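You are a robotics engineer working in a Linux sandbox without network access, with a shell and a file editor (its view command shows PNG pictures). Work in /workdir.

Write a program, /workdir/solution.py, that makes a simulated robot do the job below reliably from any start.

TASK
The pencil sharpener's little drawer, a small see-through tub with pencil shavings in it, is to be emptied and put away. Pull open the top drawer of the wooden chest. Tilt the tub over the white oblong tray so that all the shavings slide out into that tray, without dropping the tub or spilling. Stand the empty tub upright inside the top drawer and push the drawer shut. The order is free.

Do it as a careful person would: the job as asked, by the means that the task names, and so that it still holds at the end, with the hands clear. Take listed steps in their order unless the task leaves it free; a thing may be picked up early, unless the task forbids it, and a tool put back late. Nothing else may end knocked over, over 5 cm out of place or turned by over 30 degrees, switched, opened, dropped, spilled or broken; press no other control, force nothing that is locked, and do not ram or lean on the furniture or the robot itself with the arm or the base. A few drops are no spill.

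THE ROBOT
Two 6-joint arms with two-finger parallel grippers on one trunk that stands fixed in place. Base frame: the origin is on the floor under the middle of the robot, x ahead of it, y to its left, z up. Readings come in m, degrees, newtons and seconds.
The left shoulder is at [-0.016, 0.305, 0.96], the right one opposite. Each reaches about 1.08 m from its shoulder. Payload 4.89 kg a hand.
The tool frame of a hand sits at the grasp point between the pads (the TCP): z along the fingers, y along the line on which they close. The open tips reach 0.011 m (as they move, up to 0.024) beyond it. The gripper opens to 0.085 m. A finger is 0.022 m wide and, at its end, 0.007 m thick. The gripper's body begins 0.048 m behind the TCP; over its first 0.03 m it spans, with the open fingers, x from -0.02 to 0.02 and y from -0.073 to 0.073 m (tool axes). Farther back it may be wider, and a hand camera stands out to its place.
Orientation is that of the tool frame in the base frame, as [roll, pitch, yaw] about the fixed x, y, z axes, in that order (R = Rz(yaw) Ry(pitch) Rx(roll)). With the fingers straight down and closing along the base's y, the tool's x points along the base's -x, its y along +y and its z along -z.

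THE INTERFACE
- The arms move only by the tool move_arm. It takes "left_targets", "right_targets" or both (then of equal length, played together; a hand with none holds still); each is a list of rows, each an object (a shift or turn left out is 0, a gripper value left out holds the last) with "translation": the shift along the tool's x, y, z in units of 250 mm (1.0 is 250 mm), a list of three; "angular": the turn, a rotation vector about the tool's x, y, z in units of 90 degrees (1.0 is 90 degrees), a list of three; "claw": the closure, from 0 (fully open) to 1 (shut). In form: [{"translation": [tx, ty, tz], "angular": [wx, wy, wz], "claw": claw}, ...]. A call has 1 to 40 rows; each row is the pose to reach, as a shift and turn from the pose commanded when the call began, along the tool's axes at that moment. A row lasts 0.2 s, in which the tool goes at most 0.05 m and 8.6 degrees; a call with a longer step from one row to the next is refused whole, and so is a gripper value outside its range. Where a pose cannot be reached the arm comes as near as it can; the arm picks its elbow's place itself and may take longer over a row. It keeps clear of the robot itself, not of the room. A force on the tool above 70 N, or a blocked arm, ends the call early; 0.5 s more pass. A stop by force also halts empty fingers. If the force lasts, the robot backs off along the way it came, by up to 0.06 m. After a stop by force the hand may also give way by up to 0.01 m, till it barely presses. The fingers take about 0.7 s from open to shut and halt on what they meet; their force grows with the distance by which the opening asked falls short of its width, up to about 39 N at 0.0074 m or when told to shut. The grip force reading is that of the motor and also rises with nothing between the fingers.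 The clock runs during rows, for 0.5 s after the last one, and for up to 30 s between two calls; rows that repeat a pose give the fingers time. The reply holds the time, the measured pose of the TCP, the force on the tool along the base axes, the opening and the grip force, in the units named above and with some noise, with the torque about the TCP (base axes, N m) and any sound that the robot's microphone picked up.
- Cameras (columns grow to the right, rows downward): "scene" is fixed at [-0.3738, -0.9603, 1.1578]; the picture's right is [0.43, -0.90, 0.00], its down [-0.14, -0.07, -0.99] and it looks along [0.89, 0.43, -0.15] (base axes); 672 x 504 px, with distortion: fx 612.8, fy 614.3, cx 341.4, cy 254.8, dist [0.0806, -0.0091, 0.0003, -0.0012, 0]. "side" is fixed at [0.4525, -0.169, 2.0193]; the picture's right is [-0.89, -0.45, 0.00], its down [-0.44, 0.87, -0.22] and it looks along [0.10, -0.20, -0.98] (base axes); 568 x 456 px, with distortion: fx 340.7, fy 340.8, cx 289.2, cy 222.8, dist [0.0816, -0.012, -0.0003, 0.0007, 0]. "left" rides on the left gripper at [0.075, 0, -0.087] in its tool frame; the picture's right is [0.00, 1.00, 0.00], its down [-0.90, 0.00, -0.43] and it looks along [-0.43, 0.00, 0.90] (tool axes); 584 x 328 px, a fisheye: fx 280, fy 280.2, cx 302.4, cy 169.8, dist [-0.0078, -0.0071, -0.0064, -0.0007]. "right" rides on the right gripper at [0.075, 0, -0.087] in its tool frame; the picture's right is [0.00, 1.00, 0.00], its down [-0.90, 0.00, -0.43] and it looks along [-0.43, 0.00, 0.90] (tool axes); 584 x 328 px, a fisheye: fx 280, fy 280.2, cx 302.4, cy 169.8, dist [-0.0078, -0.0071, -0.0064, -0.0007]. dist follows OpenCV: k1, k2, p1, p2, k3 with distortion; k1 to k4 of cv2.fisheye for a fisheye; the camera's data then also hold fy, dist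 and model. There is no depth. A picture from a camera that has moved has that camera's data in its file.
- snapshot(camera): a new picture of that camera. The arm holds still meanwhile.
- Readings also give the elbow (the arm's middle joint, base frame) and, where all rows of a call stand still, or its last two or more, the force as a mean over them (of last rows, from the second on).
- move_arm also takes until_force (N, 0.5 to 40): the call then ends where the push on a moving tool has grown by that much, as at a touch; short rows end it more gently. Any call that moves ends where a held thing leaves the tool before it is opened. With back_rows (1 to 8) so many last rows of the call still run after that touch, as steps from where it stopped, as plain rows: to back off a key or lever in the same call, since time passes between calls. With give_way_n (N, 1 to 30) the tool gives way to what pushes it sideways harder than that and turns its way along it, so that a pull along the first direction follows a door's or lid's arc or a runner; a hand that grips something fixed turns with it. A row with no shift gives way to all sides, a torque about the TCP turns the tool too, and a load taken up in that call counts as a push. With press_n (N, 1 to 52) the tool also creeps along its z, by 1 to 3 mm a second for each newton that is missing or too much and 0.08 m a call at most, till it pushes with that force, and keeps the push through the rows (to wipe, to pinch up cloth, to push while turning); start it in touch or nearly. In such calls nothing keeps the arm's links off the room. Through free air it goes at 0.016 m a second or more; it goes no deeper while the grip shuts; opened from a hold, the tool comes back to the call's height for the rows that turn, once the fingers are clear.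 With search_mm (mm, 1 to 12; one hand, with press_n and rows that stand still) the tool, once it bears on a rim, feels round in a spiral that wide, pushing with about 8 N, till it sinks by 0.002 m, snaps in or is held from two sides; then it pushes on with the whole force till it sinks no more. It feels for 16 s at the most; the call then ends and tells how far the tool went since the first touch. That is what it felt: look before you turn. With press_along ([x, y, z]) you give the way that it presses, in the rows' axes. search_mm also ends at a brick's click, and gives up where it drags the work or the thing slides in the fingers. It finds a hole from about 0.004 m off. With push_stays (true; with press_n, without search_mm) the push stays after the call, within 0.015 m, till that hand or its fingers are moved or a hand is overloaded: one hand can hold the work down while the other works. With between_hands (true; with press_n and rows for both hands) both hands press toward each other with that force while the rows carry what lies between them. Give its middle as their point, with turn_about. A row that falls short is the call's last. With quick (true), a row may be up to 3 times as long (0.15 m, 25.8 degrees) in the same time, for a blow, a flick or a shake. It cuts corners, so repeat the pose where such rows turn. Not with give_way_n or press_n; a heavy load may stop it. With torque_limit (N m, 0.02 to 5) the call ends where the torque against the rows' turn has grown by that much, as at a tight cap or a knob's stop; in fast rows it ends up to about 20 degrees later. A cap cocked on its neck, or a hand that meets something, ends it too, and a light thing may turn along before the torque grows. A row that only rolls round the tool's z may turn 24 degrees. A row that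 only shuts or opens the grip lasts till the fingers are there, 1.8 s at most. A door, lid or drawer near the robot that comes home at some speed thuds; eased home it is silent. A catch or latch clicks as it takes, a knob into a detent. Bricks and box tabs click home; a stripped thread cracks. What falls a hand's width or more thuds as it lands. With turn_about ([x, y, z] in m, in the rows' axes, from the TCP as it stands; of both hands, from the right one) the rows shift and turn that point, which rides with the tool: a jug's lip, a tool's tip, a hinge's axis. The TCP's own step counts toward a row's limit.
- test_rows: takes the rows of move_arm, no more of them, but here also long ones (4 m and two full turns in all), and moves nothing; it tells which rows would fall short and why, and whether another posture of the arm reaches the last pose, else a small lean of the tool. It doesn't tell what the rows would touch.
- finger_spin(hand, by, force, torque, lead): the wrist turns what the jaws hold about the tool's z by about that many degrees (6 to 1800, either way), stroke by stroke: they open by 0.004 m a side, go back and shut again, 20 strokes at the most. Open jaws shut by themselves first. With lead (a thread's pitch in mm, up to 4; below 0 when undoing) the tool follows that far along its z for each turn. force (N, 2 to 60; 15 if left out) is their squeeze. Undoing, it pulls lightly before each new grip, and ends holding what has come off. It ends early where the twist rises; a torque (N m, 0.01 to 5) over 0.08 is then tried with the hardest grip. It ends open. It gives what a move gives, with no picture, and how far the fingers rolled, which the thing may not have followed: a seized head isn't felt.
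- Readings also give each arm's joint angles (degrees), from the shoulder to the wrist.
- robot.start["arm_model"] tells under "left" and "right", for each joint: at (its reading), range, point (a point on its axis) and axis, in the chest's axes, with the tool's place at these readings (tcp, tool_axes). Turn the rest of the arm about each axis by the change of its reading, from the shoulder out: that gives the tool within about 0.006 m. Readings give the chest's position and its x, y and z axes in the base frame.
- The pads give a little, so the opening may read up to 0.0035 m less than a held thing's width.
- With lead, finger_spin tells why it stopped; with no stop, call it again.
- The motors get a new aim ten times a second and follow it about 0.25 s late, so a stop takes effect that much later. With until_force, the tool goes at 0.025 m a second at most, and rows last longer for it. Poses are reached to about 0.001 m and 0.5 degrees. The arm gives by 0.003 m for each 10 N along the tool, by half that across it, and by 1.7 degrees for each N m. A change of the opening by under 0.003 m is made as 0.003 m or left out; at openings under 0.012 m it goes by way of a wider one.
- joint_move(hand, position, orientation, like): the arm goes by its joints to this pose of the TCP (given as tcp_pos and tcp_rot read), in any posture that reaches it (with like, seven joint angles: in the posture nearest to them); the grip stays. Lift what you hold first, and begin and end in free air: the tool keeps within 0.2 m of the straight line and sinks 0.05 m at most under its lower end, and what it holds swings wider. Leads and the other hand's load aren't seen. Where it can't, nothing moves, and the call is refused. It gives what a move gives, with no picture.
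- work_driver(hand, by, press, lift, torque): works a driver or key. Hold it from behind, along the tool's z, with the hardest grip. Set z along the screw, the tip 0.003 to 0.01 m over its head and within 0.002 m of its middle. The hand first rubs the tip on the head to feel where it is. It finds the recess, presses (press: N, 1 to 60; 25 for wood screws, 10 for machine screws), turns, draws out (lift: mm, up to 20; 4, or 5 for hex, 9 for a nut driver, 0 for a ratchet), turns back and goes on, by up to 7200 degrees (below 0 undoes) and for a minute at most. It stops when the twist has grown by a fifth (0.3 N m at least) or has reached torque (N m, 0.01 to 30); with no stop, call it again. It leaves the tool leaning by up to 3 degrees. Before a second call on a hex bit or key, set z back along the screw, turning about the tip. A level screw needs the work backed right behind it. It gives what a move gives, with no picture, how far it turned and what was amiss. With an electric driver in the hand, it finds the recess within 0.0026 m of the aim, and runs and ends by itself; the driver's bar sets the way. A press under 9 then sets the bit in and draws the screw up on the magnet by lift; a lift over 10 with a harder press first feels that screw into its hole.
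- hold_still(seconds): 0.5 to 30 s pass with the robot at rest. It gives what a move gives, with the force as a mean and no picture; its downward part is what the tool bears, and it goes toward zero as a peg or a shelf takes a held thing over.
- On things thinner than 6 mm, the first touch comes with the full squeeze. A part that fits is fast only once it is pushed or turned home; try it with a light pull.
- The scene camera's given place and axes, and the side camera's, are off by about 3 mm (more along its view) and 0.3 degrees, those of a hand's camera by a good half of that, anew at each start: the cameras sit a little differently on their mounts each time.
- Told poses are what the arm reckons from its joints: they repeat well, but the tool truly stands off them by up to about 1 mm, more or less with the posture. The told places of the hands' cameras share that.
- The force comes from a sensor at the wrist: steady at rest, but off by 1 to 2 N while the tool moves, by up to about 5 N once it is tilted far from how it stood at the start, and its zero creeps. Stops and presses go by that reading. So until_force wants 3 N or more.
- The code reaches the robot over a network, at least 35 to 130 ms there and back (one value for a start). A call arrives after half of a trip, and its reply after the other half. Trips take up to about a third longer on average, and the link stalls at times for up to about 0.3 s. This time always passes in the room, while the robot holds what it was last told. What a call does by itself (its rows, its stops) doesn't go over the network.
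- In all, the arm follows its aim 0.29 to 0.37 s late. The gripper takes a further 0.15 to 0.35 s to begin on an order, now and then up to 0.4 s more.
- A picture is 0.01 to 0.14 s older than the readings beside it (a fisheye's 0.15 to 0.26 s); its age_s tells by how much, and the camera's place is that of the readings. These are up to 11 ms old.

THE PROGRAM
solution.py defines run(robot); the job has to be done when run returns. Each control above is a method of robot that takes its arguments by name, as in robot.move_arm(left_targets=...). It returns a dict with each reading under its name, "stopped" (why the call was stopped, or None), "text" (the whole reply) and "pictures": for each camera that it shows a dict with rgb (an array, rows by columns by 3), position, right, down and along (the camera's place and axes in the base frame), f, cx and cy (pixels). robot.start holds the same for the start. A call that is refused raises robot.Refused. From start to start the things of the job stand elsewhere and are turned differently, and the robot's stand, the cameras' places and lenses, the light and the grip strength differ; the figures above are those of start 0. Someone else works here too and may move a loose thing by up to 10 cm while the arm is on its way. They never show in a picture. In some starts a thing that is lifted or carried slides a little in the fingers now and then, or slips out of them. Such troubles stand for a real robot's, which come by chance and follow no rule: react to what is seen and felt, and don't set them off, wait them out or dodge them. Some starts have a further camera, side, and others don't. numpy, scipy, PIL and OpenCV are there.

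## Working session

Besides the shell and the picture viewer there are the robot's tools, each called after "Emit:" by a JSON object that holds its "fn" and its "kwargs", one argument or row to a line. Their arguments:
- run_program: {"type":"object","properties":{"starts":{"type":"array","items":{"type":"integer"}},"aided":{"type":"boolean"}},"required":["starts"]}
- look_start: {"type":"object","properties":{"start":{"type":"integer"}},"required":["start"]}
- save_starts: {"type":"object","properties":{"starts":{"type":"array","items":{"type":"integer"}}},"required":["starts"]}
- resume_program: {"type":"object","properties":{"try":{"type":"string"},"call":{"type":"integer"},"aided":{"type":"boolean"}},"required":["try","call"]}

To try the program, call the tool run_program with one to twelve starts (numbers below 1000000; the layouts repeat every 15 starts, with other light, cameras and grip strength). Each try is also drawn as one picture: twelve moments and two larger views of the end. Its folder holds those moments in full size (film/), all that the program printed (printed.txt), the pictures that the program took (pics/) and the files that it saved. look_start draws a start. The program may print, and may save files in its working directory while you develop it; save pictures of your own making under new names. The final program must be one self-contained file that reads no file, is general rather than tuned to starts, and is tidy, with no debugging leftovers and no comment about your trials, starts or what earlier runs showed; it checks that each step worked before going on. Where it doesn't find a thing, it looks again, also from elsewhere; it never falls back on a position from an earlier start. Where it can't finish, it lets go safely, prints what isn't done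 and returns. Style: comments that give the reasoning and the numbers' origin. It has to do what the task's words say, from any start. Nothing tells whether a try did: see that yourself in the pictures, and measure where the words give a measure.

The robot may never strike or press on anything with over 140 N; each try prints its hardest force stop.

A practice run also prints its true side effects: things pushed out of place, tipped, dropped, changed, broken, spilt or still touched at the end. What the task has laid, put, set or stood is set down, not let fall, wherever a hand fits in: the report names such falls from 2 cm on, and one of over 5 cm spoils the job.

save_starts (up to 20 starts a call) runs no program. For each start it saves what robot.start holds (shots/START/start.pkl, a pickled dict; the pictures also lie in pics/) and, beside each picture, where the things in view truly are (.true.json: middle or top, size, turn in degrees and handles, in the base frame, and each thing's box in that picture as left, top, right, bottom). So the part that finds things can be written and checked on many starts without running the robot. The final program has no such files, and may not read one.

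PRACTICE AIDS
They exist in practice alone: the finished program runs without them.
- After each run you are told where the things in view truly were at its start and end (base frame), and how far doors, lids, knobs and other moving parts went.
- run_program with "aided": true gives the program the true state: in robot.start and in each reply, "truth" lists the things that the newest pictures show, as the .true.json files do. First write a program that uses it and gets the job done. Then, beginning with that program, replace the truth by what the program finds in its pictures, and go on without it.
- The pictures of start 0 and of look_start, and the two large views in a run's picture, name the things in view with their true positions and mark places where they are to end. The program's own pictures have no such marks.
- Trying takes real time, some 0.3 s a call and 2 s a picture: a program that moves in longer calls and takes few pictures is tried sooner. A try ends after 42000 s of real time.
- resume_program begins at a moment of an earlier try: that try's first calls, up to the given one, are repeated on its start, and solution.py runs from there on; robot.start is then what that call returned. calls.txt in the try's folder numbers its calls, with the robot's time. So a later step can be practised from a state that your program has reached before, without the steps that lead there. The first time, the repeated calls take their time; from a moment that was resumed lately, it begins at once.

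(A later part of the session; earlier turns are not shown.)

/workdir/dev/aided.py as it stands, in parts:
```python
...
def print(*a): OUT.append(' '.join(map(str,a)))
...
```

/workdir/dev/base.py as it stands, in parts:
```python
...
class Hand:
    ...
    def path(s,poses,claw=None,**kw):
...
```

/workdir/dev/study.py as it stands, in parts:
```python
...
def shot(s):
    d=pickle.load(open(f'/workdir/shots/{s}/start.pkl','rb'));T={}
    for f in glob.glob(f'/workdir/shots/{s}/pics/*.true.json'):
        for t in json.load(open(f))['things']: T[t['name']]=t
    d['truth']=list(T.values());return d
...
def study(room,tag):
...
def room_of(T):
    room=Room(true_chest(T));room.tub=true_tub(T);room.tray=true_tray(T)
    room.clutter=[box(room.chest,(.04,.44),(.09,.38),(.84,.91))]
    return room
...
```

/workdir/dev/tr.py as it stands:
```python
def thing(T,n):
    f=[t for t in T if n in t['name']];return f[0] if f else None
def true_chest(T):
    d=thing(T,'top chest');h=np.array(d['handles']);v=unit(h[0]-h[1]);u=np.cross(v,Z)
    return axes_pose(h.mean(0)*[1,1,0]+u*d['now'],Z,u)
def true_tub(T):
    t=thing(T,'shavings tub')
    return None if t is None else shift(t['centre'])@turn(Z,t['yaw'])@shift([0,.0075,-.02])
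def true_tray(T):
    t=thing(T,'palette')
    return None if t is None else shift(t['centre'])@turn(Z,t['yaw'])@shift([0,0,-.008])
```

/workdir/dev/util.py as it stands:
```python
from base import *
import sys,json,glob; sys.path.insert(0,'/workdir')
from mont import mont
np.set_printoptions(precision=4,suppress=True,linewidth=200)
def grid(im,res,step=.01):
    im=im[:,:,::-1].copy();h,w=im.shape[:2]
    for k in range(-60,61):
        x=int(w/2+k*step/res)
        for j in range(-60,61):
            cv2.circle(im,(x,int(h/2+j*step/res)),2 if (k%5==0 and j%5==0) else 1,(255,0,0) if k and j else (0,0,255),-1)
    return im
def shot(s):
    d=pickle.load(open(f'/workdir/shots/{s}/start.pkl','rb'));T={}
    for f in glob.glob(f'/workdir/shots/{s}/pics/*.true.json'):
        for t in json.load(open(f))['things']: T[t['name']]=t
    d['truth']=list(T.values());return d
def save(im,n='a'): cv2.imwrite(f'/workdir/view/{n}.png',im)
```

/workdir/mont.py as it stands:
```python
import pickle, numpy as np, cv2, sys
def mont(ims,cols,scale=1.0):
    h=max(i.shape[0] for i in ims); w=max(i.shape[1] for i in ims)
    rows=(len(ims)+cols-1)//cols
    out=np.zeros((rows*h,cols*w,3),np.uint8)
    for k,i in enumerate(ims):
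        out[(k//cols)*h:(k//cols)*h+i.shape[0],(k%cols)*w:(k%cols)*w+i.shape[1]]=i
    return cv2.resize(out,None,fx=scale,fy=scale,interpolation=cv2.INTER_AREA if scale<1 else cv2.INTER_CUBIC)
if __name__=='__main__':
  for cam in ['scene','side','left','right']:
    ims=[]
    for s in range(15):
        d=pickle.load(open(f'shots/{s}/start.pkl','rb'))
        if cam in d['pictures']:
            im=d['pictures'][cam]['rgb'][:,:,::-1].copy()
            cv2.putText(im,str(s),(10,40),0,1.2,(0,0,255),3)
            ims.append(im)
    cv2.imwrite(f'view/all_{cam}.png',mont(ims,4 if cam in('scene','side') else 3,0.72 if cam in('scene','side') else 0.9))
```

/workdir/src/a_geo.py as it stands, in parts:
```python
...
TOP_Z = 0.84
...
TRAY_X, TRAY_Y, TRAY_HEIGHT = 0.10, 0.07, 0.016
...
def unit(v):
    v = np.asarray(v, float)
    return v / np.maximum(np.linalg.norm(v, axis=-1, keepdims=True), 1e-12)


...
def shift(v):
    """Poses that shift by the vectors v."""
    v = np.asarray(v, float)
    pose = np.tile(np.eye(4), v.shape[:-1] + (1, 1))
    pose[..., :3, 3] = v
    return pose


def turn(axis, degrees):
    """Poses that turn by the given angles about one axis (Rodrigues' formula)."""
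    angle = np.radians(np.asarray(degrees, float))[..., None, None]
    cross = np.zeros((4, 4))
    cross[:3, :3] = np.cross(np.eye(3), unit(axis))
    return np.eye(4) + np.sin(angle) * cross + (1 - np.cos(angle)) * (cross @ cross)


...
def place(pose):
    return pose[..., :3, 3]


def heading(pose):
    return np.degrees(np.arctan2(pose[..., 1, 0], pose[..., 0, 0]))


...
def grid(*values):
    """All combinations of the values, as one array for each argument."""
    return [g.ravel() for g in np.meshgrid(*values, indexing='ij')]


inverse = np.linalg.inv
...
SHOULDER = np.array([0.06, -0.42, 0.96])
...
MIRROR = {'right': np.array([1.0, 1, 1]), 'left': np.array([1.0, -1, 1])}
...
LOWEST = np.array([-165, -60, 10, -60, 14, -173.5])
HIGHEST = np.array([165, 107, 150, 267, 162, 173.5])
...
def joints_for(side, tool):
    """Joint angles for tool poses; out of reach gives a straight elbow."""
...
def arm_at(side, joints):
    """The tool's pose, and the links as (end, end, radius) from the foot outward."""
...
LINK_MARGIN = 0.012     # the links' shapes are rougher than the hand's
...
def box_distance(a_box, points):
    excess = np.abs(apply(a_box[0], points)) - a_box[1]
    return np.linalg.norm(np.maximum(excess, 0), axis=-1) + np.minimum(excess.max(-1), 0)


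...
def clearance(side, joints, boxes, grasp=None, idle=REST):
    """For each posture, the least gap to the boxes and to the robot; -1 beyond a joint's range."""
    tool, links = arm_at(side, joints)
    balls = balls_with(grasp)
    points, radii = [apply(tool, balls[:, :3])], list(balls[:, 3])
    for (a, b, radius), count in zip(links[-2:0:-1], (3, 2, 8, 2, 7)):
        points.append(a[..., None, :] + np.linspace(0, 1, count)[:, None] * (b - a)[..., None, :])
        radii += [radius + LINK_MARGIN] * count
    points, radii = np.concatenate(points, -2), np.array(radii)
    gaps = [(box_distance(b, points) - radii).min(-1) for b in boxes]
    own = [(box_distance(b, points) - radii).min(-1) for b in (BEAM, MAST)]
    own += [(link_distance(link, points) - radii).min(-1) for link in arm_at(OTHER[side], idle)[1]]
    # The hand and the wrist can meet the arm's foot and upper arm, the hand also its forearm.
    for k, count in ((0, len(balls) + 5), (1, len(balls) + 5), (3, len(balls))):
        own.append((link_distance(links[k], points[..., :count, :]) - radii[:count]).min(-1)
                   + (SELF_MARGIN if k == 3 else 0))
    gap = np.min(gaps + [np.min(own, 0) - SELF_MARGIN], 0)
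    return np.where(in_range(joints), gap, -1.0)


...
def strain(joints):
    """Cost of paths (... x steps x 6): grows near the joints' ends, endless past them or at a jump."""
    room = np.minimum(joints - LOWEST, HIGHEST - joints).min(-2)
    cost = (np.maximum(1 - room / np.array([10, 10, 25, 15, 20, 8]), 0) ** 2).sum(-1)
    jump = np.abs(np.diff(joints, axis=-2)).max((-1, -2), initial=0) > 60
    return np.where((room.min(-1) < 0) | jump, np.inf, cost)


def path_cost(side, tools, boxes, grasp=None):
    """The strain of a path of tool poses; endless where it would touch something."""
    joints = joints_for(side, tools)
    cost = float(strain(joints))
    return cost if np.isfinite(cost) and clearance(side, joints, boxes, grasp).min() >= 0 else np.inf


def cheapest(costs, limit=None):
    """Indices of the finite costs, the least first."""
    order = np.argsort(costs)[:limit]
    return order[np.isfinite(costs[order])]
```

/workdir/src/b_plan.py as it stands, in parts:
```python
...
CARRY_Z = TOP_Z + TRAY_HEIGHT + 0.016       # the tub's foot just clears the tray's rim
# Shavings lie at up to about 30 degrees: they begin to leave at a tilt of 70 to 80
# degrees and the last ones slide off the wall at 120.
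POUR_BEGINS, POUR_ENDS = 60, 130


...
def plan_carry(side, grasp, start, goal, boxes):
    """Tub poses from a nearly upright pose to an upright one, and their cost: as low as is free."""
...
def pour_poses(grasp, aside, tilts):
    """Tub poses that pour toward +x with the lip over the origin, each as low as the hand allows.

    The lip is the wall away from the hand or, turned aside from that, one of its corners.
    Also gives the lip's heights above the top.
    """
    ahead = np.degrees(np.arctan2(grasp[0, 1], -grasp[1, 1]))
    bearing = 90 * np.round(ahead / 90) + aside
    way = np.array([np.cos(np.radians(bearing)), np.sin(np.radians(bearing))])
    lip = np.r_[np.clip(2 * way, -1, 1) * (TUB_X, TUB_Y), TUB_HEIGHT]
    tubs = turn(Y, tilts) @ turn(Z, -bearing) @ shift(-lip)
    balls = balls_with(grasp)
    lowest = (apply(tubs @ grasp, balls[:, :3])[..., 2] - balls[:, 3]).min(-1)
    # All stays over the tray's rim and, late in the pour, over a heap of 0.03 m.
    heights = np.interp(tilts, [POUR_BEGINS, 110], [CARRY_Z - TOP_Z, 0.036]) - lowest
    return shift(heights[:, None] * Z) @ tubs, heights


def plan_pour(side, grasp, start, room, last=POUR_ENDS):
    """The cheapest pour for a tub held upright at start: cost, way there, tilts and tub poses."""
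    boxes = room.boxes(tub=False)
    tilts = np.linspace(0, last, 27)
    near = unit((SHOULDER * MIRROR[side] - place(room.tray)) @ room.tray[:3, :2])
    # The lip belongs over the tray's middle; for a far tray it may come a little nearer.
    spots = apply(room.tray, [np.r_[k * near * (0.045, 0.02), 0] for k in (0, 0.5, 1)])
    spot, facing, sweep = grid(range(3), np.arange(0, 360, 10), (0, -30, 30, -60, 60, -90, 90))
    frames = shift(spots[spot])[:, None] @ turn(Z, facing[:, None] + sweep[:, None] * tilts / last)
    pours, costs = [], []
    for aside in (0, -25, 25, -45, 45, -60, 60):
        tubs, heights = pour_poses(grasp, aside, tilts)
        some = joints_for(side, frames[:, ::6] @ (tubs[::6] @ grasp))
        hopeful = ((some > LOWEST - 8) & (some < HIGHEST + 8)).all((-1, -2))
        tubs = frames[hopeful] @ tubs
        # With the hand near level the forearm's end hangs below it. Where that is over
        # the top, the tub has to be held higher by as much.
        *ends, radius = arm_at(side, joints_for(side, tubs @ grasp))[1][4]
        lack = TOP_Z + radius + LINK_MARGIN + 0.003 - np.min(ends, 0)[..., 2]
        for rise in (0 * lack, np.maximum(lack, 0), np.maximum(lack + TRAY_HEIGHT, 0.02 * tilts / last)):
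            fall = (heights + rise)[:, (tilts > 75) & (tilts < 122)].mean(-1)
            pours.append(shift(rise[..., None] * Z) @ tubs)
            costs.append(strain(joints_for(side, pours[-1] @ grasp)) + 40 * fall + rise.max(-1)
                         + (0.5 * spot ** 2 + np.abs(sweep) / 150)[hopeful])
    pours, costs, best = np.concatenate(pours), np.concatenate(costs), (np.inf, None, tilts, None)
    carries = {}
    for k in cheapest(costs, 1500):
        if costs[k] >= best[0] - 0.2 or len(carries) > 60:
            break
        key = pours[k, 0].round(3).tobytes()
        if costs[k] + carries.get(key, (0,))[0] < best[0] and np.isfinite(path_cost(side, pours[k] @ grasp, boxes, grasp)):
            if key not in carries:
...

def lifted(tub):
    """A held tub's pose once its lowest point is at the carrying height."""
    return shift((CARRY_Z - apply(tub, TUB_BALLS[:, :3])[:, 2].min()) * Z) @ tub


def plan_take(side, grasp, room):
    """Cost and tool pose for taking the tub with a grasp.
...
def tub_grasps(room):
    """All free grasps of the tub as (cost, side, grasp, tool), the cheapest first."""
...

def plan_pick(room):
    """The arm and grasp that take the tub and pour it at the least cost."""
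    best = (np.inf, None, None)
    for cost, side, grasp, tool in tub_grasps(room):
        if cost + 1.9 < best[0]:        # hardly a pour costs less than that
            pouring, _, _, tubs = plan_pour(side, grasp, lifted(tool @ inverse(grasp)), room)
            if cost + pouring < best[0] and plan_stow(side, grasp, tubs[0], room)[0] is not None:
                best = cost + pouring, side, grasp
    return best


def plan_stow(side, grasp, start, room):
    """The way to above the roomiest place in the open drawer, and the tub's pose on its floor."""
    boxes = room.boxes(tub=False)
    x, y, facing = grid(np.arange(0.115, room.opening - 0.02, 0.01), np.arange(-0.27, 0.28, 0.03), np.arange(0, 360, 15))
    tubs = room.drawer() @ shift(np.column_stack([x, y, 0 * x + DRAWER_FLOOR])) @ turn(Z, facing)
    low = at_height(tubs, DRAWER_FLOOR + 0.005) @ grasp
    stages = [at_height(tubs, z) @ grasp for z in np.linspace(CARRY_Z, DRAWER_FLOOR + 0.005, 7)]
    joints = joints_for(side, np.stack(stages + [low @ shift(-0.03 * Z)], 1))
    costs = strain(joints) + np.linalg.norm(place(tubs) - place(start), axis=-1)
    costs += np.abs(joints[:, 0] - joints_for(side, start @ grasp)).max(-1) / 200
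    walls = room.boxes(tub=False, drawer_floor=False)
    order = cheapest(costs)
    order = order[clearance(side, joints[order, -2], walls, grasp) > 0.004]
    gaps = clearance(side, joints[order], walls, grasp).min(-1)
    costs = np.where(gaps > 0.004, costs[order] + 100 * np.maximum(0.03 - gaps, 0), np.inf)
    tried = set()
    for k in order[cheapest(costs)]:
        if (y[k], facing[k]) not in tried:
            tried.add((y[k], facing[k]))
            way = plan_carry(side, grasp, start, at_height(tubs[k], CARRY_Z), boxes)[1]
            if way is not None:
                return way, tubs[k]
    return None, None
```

Emit:
{"fn": "resume_program", "kwargs": {
  "try": "005_start12",
  "call": 36
}}

```text
start 12: the program ran to its end; ended at 91 s after 6 calls; force stops 0; side effects: shavings tub tipped; shavings tub is still touched; picture: runs/017_start12/film.png
truly, at the start (base frame, m): top chest drawer middle [0.823, 0.1, 0.734], slid to 0.0 (shut 0.0, open 0.343); shavings tub middle [0.79, -0.069, 0.86], turned 61.0 degrees; palette tray middle [0.972, -0.147, 0.848], turned 104.0 degrees
truly, at the end (base frame, m): top chest drawer middle [0.526, 0.1, 0.734], slid to 0.2972 (shut 0.0, open 0.343); shavings tub middle [0.988, -0.183, 0.944], turned -32.0 degrees; palette tray middle [0.972, -0.147, 0.848], turned 104.0 degrees; top chest drawer inside top [0.584, 0.1, 0.717], turned -90.0 degrees; sponge middle [0.83, -0.51, 0.766]; electric pencil sharpener plug middle [1.12, -0.58, 0.9], turned -90.0 degrees
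truly, parts that move: top chest drawer slides from 0 (shut) to 343 (open) mm: 0 at the start, 0 to 297.2 on the way, 297.2 at the end; second chest drawer slides from 0 (shut) to 343 (open) mm: 0 at the start, 0 to 0 on the way, 0 at the end
0.10028462449637686
```

```bash
cd /workdir && python3 -c "
import cv2,glob,sys
from mont import mont
ims=[]
for r in('015','016','017'):
  for f in sorted(glob.glob('runs/%s_start12/pics/*right.png'%r))[-1:]:
    ims.append(cv2.resize(cv2.imread(f)[:,180:],None,fx=1.5,fy=1.5,interpolation=cv2.INTER_CUBIC))
cv2.imwrite('view/a.png',mont(ims,3,1))"
```

```text
(no output)
```

View /workdir/view/a.png

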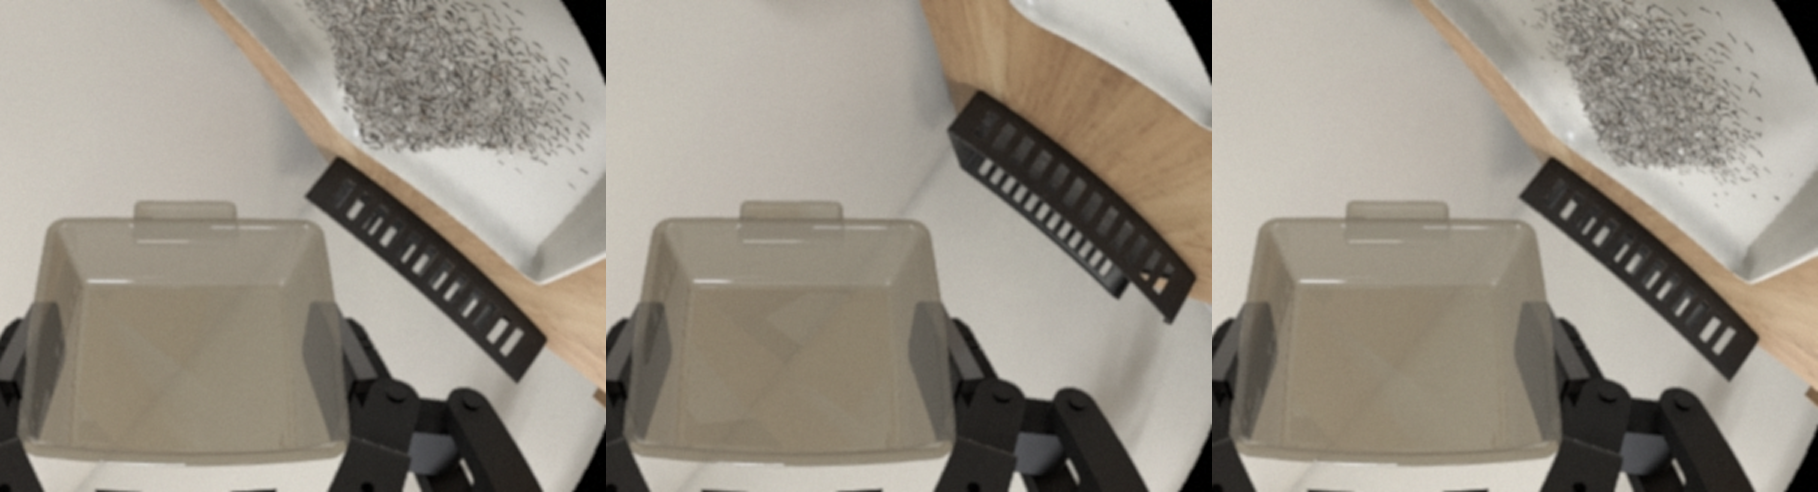

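```bash
cd /workdir
cat dev/study.py; python3 - <<'E'
import re
s=open('/workdir/src/b_plan.py').read()
old=s[s.index("    tilts = np.linspace(0, last, 27)"):s.index("    pours, costs = [], []")]
new='''    tilts = np.linspace(0, last, 29)
    # Poured on one spot the shavings would stand higher than the tray's rim, so they are strewn
    # along it, either way: about its middle or, in a far tray, a little nearer. They land
    # 0.013 m ahead of the lip.
    near = unit((SHOULDER * MIRROR[side] - place(room.tray)) @ room.tray[:3, :3] * (X + Y))
    nearer, way, facing, sweep = grid((0, 0.015), (-1, 1), np.arange(0, 360, 10), (0, -30, 30, -60, 60, -90, 90))
    spots = (nearer[:, None, None] * near
             + np.outer(way, np.interp(tilts, (FLOW_BEGINS, FLOW_ENDS), (-0.033, 0.033)))[..., None] * X)
    frames = room.tray @ shift(spots) @ turn(Z, facing[:, None] + sweep[:, None] * tilts / last) @ shift(-0.013 * X)
'''
s=s.replace(old,new)
s=s.replace("frames[:, ::6] @ (tubs[::6] @ grasp)","frames[:, ::7] @ (tubs[::7] @ grasp)")
s=s.replace("(0.5 * spot ** 2 + np.abs(sweep) / 150)","(50 * nearer + np.abs(sweep) / 150)")
s=s.replace("fall = (heights + rise)[:, (tilts > 75) & (tilts < 122)].mean(-1)","fall = (heights + rise)[:, (tilts > FLOW_BEGINS) & (tilts < FLOW_ENDS + 6)].mean(-1)")
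s=s.replace('''# Shavings lie at up to about 30 degrees: they begin to leave at a tilt of 70 to 80
# degrees and the last ones slide off the wall at 120.
POUR_BEGINS, POUR_ENDS = 60, 130
''','''# Tilts of the tub. The shavings slide from a slope of about 30 degrees on, which puts their
# flow between the first two. A corner's groove holds the last ones up to a slope of 40 degrees.
FLOW_BEGINS, FLOW_ENDS, POUR_ENDS = 78, 116, 140
''').replace("np.interp(tilts, [POUR_BEGINS, 110]","np.interp(tilts, [FLOW_BEGINS, FLOW_ENDS]")
open('/workdir/src/b_plan.py','w').write(s)
E
time python3 dev/study.py
```

```text
import sys,time,pickle,json,glob
for f in('a_geo','b_plan'): exec(open(f'/workdir/src/{f}.py').read())
np.set_printoptions(precision=3,suppress=True,linewidth=200)
def shot(s):
    d=pickle.load(open(f'/workdir/shots/{s}/start.pkl','rb'));T={}
    for f in glob.glob(f'/workdir/shots/{s}/pics/*.true.json'):
        for t in json.load(open(f))['things']: T[t['name']]=t
    d['truth']=list(T.values());return d
exec(open('/workdir/dev/tr.py').read())
def study(room,tag):
    t=time.time()
    try: side,y,g,d=plan_pull(room)
    except Trouble as e: print(tag,e);return
    room.opening=d;room.contents=[box(room.drawer(),(.13,.25),(-.28,-.16),(.717,.747)),box(room.drawer(),(.11,.15),(.01,.07),(.717,.747))]
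    s=f'{tag} pull {side} {y} tilt {180-lean(g):.0f} d {d:.2f} |'
    c,side,g=plan_pick(room)
    if side is None: print(s,'NO PICK',len(tub_grasps(room)),place(room.tub),heading(room.tub).round(),place(room.tray));return
    c2,way,tilts,tubs=plan_pour(side,g,lifted(plan_take(side,g,room)[1]@inverse(g)),room)
    q=joints_for(side,tubs@g)
    dn=-tubs[18][2,:3]
    s+=f' pick {side} c {c:.2f} bear {heading(g):.0f} tilt {180-lean(g):.0f} pour c {c2:.2f} az {np.degrees(np.arctan2(dn[1],dn[0])):.0f} low {apply(tubs[[16,20,24]],TUB_BALLS[:,:3])[...,2].min(-1)-.84} carryz {place(way)[:,2].max()-.84:.3f} j3 {q[:,2].min():.0f}'
    way,tub=plan_stow(side,g,tubs[0],room)
    s+=' NO STOW' if way is None else f' stow {place(inverse(room.drawer())@tub)[:2]} {heading(inverse(room.chest)@tub@g):.0f}'
    print(s,f'{time.time()-t:.1f}s',flush=True)
def room_of(T):
    room=Room(true_chest(T));room.tub=true_tub(T);room.tray=true_tray(T)
    room.clutter=[box(room.chest,(.04,.44),(.09,.38),(.84,.91))]
    return room
def random_room(s):
    r=np.random.default_rng(s);room=room_of(shot(int(r.integers(15)))['truth'])
    while 1:
        room.tub=room.chest@shift([r.uniform(.05,.41),r.uniform(-.355,.0),.84])@turn(Z,r.uniform(0,360))
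        room.tray=room.chest@shift([r.uniform(.1,.37),r.uniform(-.31,-.02),.84])@turn(Z,r.uniform(0,360))
        if box_distance(box(room.tray,(-.1,.1),(-.07,.07),(0,.1)),place(room.tub)[None])[0]>.062 and np.linalg.norm((place(room.tub)-SHOULDER)[:2])<1.05 and np.linalg.norm((place(room.tray)-SHOULDER)[:2])<1.10: return room
if __name__=='__main__':
    if len(sys.argv)==1:
        for s in range(15): study(room_of(shot(s)['truth']),s)
    else:
        for s in range(int(sys.argv[1]),int(sys.argv[2])): study(random_room(s),s)
0 pull right 0.201 tilt 50 d 0.24 | pick right c 1.84 bear -90 tilt 54 pour c 1.84 az -45 low [0.033 0.035 0.074] carryz 0.033 j3 70 stow [0.165 0.15 ] -75 7.7s
1 pull left -0.201 tilt 40 d 0.30 | pick right c 1.74 bear -90 tilt 54 pour c 1.74 az -135 low [0.033 0.035 0.071] carryz 0.033 j3 45 stow [0.215 0.15 ] -30 3.9s
2 pull left -0.201 tilt 40 d 0.30 | pick right c 2.91 bear 0 tilt 54 pour c 1.91 az 45 low [0.033 0.035 0.049] carryz 0.033 j3 30 stow [0.155 0.21 ] 105 3.4s
3 pull left -0.201 tilt 40 d 0.30 | pick right c 4.69 bear -90 tilt 46 pour c 2.25 az -45 low [0.033 0.035 0.064] carryz 0.034 j3 44 stow [0.175 0.18 ] 105 7.8s
4 pull left -0.201 tilt 40 d 0.30 | NO PICK 7 [ 0.954 -0.19   0.84 ] -153.0 [1.044 0.045 0.84 ]
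5 pull left -0.201 tilt 40 d 0.30 | pick right c 2.35 bear 90 tilt 54 pour c 2.34 az 45 low [0.033 0.035 0.074] carryz 0.033 j3 34 stow [0.215 0.15 ] -30 8.3s
6 pull left -0.201 tilt 32 d 0.30 | pick right c 2.26 bear 90 tilt 54 pour c 2.26 az 45 low [0.033 0.035 0.072] carryz 0.033 j3 40 stow [0.245 0.03 ] -45 6.2s
7 pull right -0.201 tilt 40 d 0.30 | pick right c 3.97 bear 0 tilt 54 pour c 2.35 az 45 low [0.033 0.035 0.069] carryz 0.033 j3 37 stow [0.145 0.21 ] 105 8.1s
8 pull left -0.201 tilt 40 d 0.30 | pick right c 1.78 bear -90 tilt 54 pour c 1.78 az -45 low [0.033 0.035 0.072] carryz 0.033 j3 33 stow [0.155 0.24 ] 105 3.0s
9 pull right 0.201 tilt 50 d 0.24 | pick right c 1.76 bear 90 tilt 54 pour c 1.76 az 135 low [0.033 0.035 0.074] carryz 0.033 j3 59 stow [0.165 0.15 ] -75 3.4s
10 pull left -0.201 tilt 40 d 0.30 | pick right c 4.60 bear 0 tilt 54 pour c 2.64 az 45 low [0.033 0.035 0.072] carryz 0.033 j3 34 stow [0.155 0.21 ] 105 6.5s
11 pull left -0.201 tilt 50 d 0.30 | pick right c 2.05 bear -90 tilt 62 pour c 1.85 az -30 low [0.033 0.038 0.049] carryz 0.033 j3 36 stow [0.175 0.18 ] 105 3.9s
12 pull right -0.201 tilt 40 d 0.30 | pick right c 1.77 bear -90 tilt 54 pour c 1.77 az -135 low [0.033 0.035 0.052] carryz 0.033 j3 38 stow [ 0.245 -0.09 ] -45 4.4s
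13 pull right -0.201 tilt 40 d 0.30 | pick right c 2.15 bear -90 tilt 54 pour c 2.15 az -45 low [0.033 0.035 0.074] carryz 0.033 j3 26 stow [0.155 0.21 ] 105 8.9s
14 pull right 0.201 tilt 54 d 0.22 | pick right c 1.76 bear -90 tilt 54 pour c 1.76 az -45 low [0.033 0.035 0.074] carryz 0.033 j3 63 stow [0.155 0.18 ] -75 2.7s
real	1m21.299s
user	1m18.915s
sys	0m0.718s
```

```bash
cd /workdir && python3 - <<'E'
s=open('/workdir/src/b_plan.py').read()
s=s.replace("grid((0, 0.015), (-1, 1)","grid((0, 0.012, 0.024), (-1, 1)").replace("(50 * nearer +","(3000 * nearer ** 2 +")
open('/workdir/src/b_plan.py','w').write(s)
E
cat > dev/t.py <<'E'
import sys;sys.path.insert(0,'/workdir/dev')
import study as S
for last in(140,135,130):
    S.plan_pour.__defaults__=(last,)
    S.study(S.room_of(S.shot(4)['truth']),last)
E
python3 dev/t.py
```

```text
140 pull left -0.201 tilt 40 d 0.30 | NO PICK 7 [ 0.954 -0.19   0.84 ] -153.0 [1.044 0.045 0.84 ]
135 pull left -0.201 tilt 40 d 0.30 | NO PICK 7 [ 0.954 -0.19   0.84 ] -153.0 [1.044 0.045 0.84 ]
130 pull left -0.201 tilt 40 d 0.30 | pick right c 7.13 bear 180 tilt 54 pour c 6.13 az -120 low [0.037 0.048 0.095] carryz 0.033 j3 10 stow [0.215 0.15 ] 90 3.7s
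```

```bash
cd /workdir && python3 - <<'E'
s=open('/workdir/src/b_plan.py').read()
old=s[s.index("def plan_pour("):s.index("def lifted(")]
new='''def plan_pour(side, grasp, start, room, last):
    """The cheapest pour up to the last tilt for a tub held at start: cost, way there, tilts and tub poses."""
    boxes = room.boxes(tub=False)
    tilts = np.linspace(0, last, 29)
    # Poured on one spot the shavings would stand higher than the tray's rim, so they are strewn
    # along it, either way: about its middle or, in a far tray, nearer, yet 0.04 m from the rim.
    # They land 0.013 m ahead of the lip.
    near = unit((SHOULDER * MIRROR[side] - place(room.tray)) @ room.tray[:3, :3] * (X + Y))
    nearer, way, facing, sweep = grid((0, 0.012, 0.025, 0.045), (-1, 1), np.arange(0, 360, 10), np.arange(-120, 121, 30))
    along = np.outer(way, np.interp(tilts, (FLOW_BEGINS, FLOW_ENDS), (-0.033, 0.033)))
    limit = np.array([TRAY_X - 0.042, TRAY_Y - 0.042, 0])
    spots = np.clip(nearer[:, None, None] * near + along[..., None] * X, -limit, limit)
    frames = room.tray @ shift(spots) @ turn(Z, facing[:, None] + sweep[:, None] * tilts / last) @ shift(-0.013 * X)
    pours, costs = [], []
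    for aside in (0, -25, 25, -45, 45, -60, 60):    # beyond 60 degrees they would run over a finger
        tubs, heights = pour_poses(grasp, aside, tilts)
        some = joints_for(side, frames[:, ::7] @ (tubs[::7] @ grasp))
        hopeful = ((some > LOWEST - 8) & (some < HIGHEST + 8)).all((-1, -2))
        tubs = frames[hopeful] @ tubs
        # With the hand near level the forearm's end hangs below it. Where that is over
        # the top, the tub has to be held higher by as much.
        *ends, radius = arm_at(side, joints_for(side, tubs @ grasp))[1][4]
        lack = TOP_Z + radius + LINK_MARGIN + 0.003 - np.min(ends, 0)[..., 2]
        for rise in (0 * lack, np.maximum(lack, 0), np.maximum(lack + TRAY_HEIGHT, 0.02 * tilts / last)):
            fall = (heights + rise)[:, (tilts > FLOW_BEGINS) & (tilts < FLOW_ENDS)].mean(-1)
            pours.append(shift(rise[..., None] * Z) @ tubs)
            costs.append(strain(joints_for(side, pours[-1] @ grasp)) + 25 * (fall - 0.04) + rise.max(-1)
                         + (2000 * nearer ** 2 + np.abs(sweep) / 150)[hopeful])
    pours, costs, best = np.concatenate(pours), np.concatenate(costs), (np.inf, None, tilts, None)
    order = cheapest(costs, 4000)
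    for step in (-1, -6, 0):            # most fail at one of these, and that is quickly seen
        order = order[clearance(side, joints_for(side, pours[order, step] @ grasp), boxes, grasp) >= 0]
    carries = {}
    for k in order:
        if costs[k] >= best[0] - 0.2 or len(carries) > 40:
            break
        key = pours[k, 0].round(3).tobytes()
        if costs[k] + carries.get(key, (0,))[0] < best[0] and np.isfinite(path_cost(side, pours[k] @ grasp, boxes, grasp)):
            if key not in carries:
                carries[key] = plan_carry(side, grasp, start, pours[k, 0], boxes)
            best = min(best, (costs[k] + carries[key][0], carries[key][1], tilts, pours[k]), key=lambda b: b[0])
    return best


'''
s=s.replace(old,new)
old=s[s.index("def plan_pick("):s.index("def plan_stow(")]
new='''def plan_pick(room):
    """The arm and grasp that take the tub, pour it and put it away at the least cost."""
    best, grasps = (np.inf, None, None), tub_grasps(room)
    for (last, penalty), (cost, side, grasp, tool) in itertools.product(zip(POUR_ENDS, (0, 3)), grasps):
        if cost + penalty + 0.5 < best[0]:      # hardly a pour costs less than that
            pouring, _, _, tubs = plan_pour(side, grasp, lifted(tool @ inverse(grasp)), room, last)
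            if cost + penalty + pouring < best[0] and plan_stow(side, grasp, tubs[0], room)[0] is not None:
                best = cost + penalty + pouring, side, grasp
    return best


'''
s=s.replace(old,new)
s=s.replace('''A corner's groove holds the last ones up to a slope of 40 degrees.
FLOW_BEGINS, FLOW_ENDS, POUR_ENDS = 78, 116, 140''','''A corner's groove holds the last ones up to a slope of 40 degrees,
# so the pour goes on to 50 wherever the arm reaches that far.
FLOW_BEGINS, FLOW_ENDS, POUR_ENDS = 78, 116, (140, 130)''')
open('/workdir/src/b_plan.py','w').write(s)
s=open('/workdir/src/a_geo.py').read()
s=s.replace("gaps = [(box_distance(b, points) - radii).min(-1) for b in boxes]","gaps = [(box_distance(b, points) - radii).min(-1) for b in boxes]")
s=open('/workdir/dev/study.py').read()
s=s.replace("    c2,way,tilts,tubs=plan_pour(side,g,lifted(plan_take(side,g,room)[1]@inverse(g)),room)\n","""    for last in POUR_ENDS:
        c2,way,tilts,tubs=plan_pour(side,g,lifted(plan_take(side,g,room)[1]@inverse(g)),room,last)
        if way is not None: break
    s+=f' last {last}'
""")
open('/workdir/dev/study.py','w').write(s)
E
cat > dev/t.py <<'E'
import sys;sys.path.insert(0,'/workdir/dev')
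import study as S
for d in(0,.01,.02,.04):
    r=S.room_of(S.shot(4)['truth']);r.tray[:2,3]+=[d*.9,d*.43];print(S.heading(r.tray),S.place(r.chest))
    S.study(r,d)
E
python3 dev/t.py & time python3 dev/study.py > dev/s0.txt; wait; cat dev/s0.txt
```

```text
84.0 [0.7  0.15 0.  ]
0 pull left -0.201 tilt 40 d 0.30 | last 140 pick right c 4.41 bear 180 tilt 54 pour c 3.41 az -120 low [0.04  0.058 0.122] carryz 0.033 j3 11 stow [0.215 0.15 ] 90 5.2s
84.0 [0.7  0.15 0.  ]
0.01 pull left -0.201 tilt 40 d 0.30 | last 140 pick right c 7.04 bear 180 tilt 54 pour c 6.04 az -120 low [0.04  0.058 0.122] carryz 0.033 j3 13 stow [0.215 0.15 ] 90 4.8s
84.0 [0.7  0.15 0.  ]
0.02 pull left -0.201 tilt 40 d 0.30 | NO PICK 7 [ 0.954 -0.19   0.84 ] -153.0 [1.062 0.054 0.84 ]
84.0 [0.7  0.15 0.  ]
0.04 pull left -0.201 tilt 40 d 0.30 | NO PICK 7 [ 0.954 -0.19   0.84 ] -153.0 [1.08  0.062 0.84 ]
0 pull right 0.201 tilt 50 d 0.24 | last 140 pick right c 0.10 bear -90 tilt 54 pour c 0.10 az -45 low [0.033 0.035 0.074] carryz 0.033 j3 70 stow [0.165 0.15 ] -75 9.1s
1 pull left -0.201 tilt 40 d 0.30 | last 140 pick right c 0.02 bear -90 tilt 54 pour c 0.02 az -135 low [0.033 0.035 0.071] carryz 0.033 j3 45 stow [0.215 0.15 ] -30 7.2s
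2 pull left -0.201 tilt 40 d 0.30 | last 140 pick right c 1.31 bear 0 tilt 54 pour c 0.31 az 45 low [0.033 0.035 0.049] carryz 0.033 j3 30 stow [0.155 0.21 ] 105 4.7s
3 pull left -0.201 tilt 40 d 0.30 | last 140 pick right c 2.99 bear -90 tilt 46 pour c 0.56 az -45 low [0.033 0.035 0.064] carryz 0.034 j3 44 stow [0.175 0.18 ] 105 8.0s
4 pull left -0.201 tilt 40 d 0.30 | last 140 pick right c 4.41 bear 180 tilt 54 pour c 3.41 az -120 low [0.04  0.058 0.122] carryz 0.033 j3 11 stow [0.215 0.15 ] 90 5.2s
5 pull left -0.201 tilt 40 d 0.30 | last 140 pick right c 0.62 bear 90 tilt 54 pour c 0.61 az 45 low [0.033 0.035 0.074] carryz 0.033 j3 34 stow [0.215 0.15 ] -30 6.5s
6 pull left -0.201 tilt 32 d 0.30 | last 140 pick right c 0.54 bear 90 tilt 54 pour c 0.54 az 45 low [0.033 0.035 0.072] carryz 0.033 j3 40 stow [0.245 0.03 ] -45 5.9s
7 pull right -0.201 tilt 40 d 0.30 | last 140 pick right c 2.27 bear 0 tilt 54 pour c 0.65 az 45 low [0.033 0.035 0.069] carryz 0.033 j3 37 stow [0.145 0.21 ] 105 9.9s
8 pull left -0.201 tilt 40 d 0.30 | last 140 pick right c 0.06 bear -90 tilt 54 pour c 0.06 az -45 low [0.033 0.035 0.072] carryz 0.033 j3 33 stow [0.155 0.24 ] 105 4.9s
9 pull right 0.201 tilt 50 d 0.24 | last 140 pick right c 0.03 bear 90 tilt 54 pour c 0.03 az 135 low [0.033 0.035 0.074] carryz 0.033 j3 59 stow [0.165 0.15 ] -75 5.5s
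10 pull left -0.201 tilt 40 d 0.30 | last 140 pick right c 2.88 bear 0 tilt 54 pour c 0.92 az 45 low [0.033 0.035 0.072] carryz 0.033 j3 34 stow [0.155 0.21 ] 105 8.1s
11 pull left -0.201 tilt 50 d 0.30 | last 140 pick right c 0.55 bear -90 tilt 54 pour c 0.55 az -45 low [0.033 0.035 0.074] carryz 0.033 j3 31 stow [0.175 0.18 ] 105 3.9s
12 pull right -0.201 tilt 40 d 0.30 | last 140 pick right c 0.15 bear -90 tilt 54 pour c 0.15 az -135 low [0.033 0.035 0.052] carryz 0.033 j3 38 stow [ 0.245 -0.09 ] -45 6.1s
13 pull right -0.201 tilt 40 d 0.30 | last 140 pick right c 0.41 bear -90 tilt 54 pour c 0.41 az -45 low [0.033 0.035 0.074] carryz 0.033 j3 26 stow [0.155 0.21 ] 105 4.4s
14 pull right 0.201 tilt 54 d 0.22 | last 140 pick right c 0.02 bear -90 tilt 54 pour c 0.02 az -45 low [0.033 0.035 0.074] carryz 0.033 j3 63 stow [0.155 0.18 ] -75 4.3s
real	1m34.229s
user	1m47.893s
sys	0m0.948s
```

```bash
cd /workdir && sed -i 's/if cost + penalty + 0.5 < best\[0\]:      # hardly a pour costs less than that/if cost + penalty + 0.3 < best[0]:      # a smaller gain is not worth the search/' src/b_plan.py && cat > dev/t.py <<'E'
import sys;sys.path.insert(0,'/workdir/dev')
from util import *
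ims=[]
for s in [0,1,3,9,14,18]:
    d=shot(s)
    for c in('scene','left','right','side'):
        im=d['pictures'][c]['rgb'][:,:,::-1];h=250;im=cv2.resize(im,(int(im.shape[1]*h/im.shape[0]),h),interpolation=cv2.INTER_AREA);ims.append(im)
save(np.vstack([np.hstack(ims[i:i+4]) for i in range(0,len(ims),4)]))
p=d['pictures']['right'];print({k:(v if k!='rgb' else v.shape) for k,v in p.items()})
p=d['pictures']['scene'];print({k:(v if k!='rgb' else v.shape) for k,v in p.items()})
E
python3 dev/t.py
```

```text
{'position': array([ 0.4651, -0.1543,  1.2506]), 'right': array([ 0.0001,  1.    , -0.0014]), 'down': array([0.9031, 0.0005, 0.4294]), 'along': array([ 0.4294, -0.0013, -0.9031]), 'f': 280.0, 'cx': 302.4, 'cy': 169.8, 'fy': 280.2, 'dist': array([-0.0078, -0.0071, -0.0064, -0.0007]), 'model': 'fisheye', 'age_s': 0.227, 'rgb': (328, 584, 3)}
{'position': array([-0.02  , -0.6813,  1.1301]), 'right': array([ 0.7409, -0.6717,  0.    ]), 'down': array([-0.1047, -0.1155, -0.9878]), 'along': array([ 0.6635,  0.7318, -0.1559]), 'f': 528.2, 'cx': 341.4, 'cy': 254.8, 'fy': 529.4, 'dist': array([ 0.0806, -0.0091,  0.0003, -0.0012,  0.    ]), 'model': 'radial', 'age_s': 0.098, 'rgb': (504, 672, 3)}
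```

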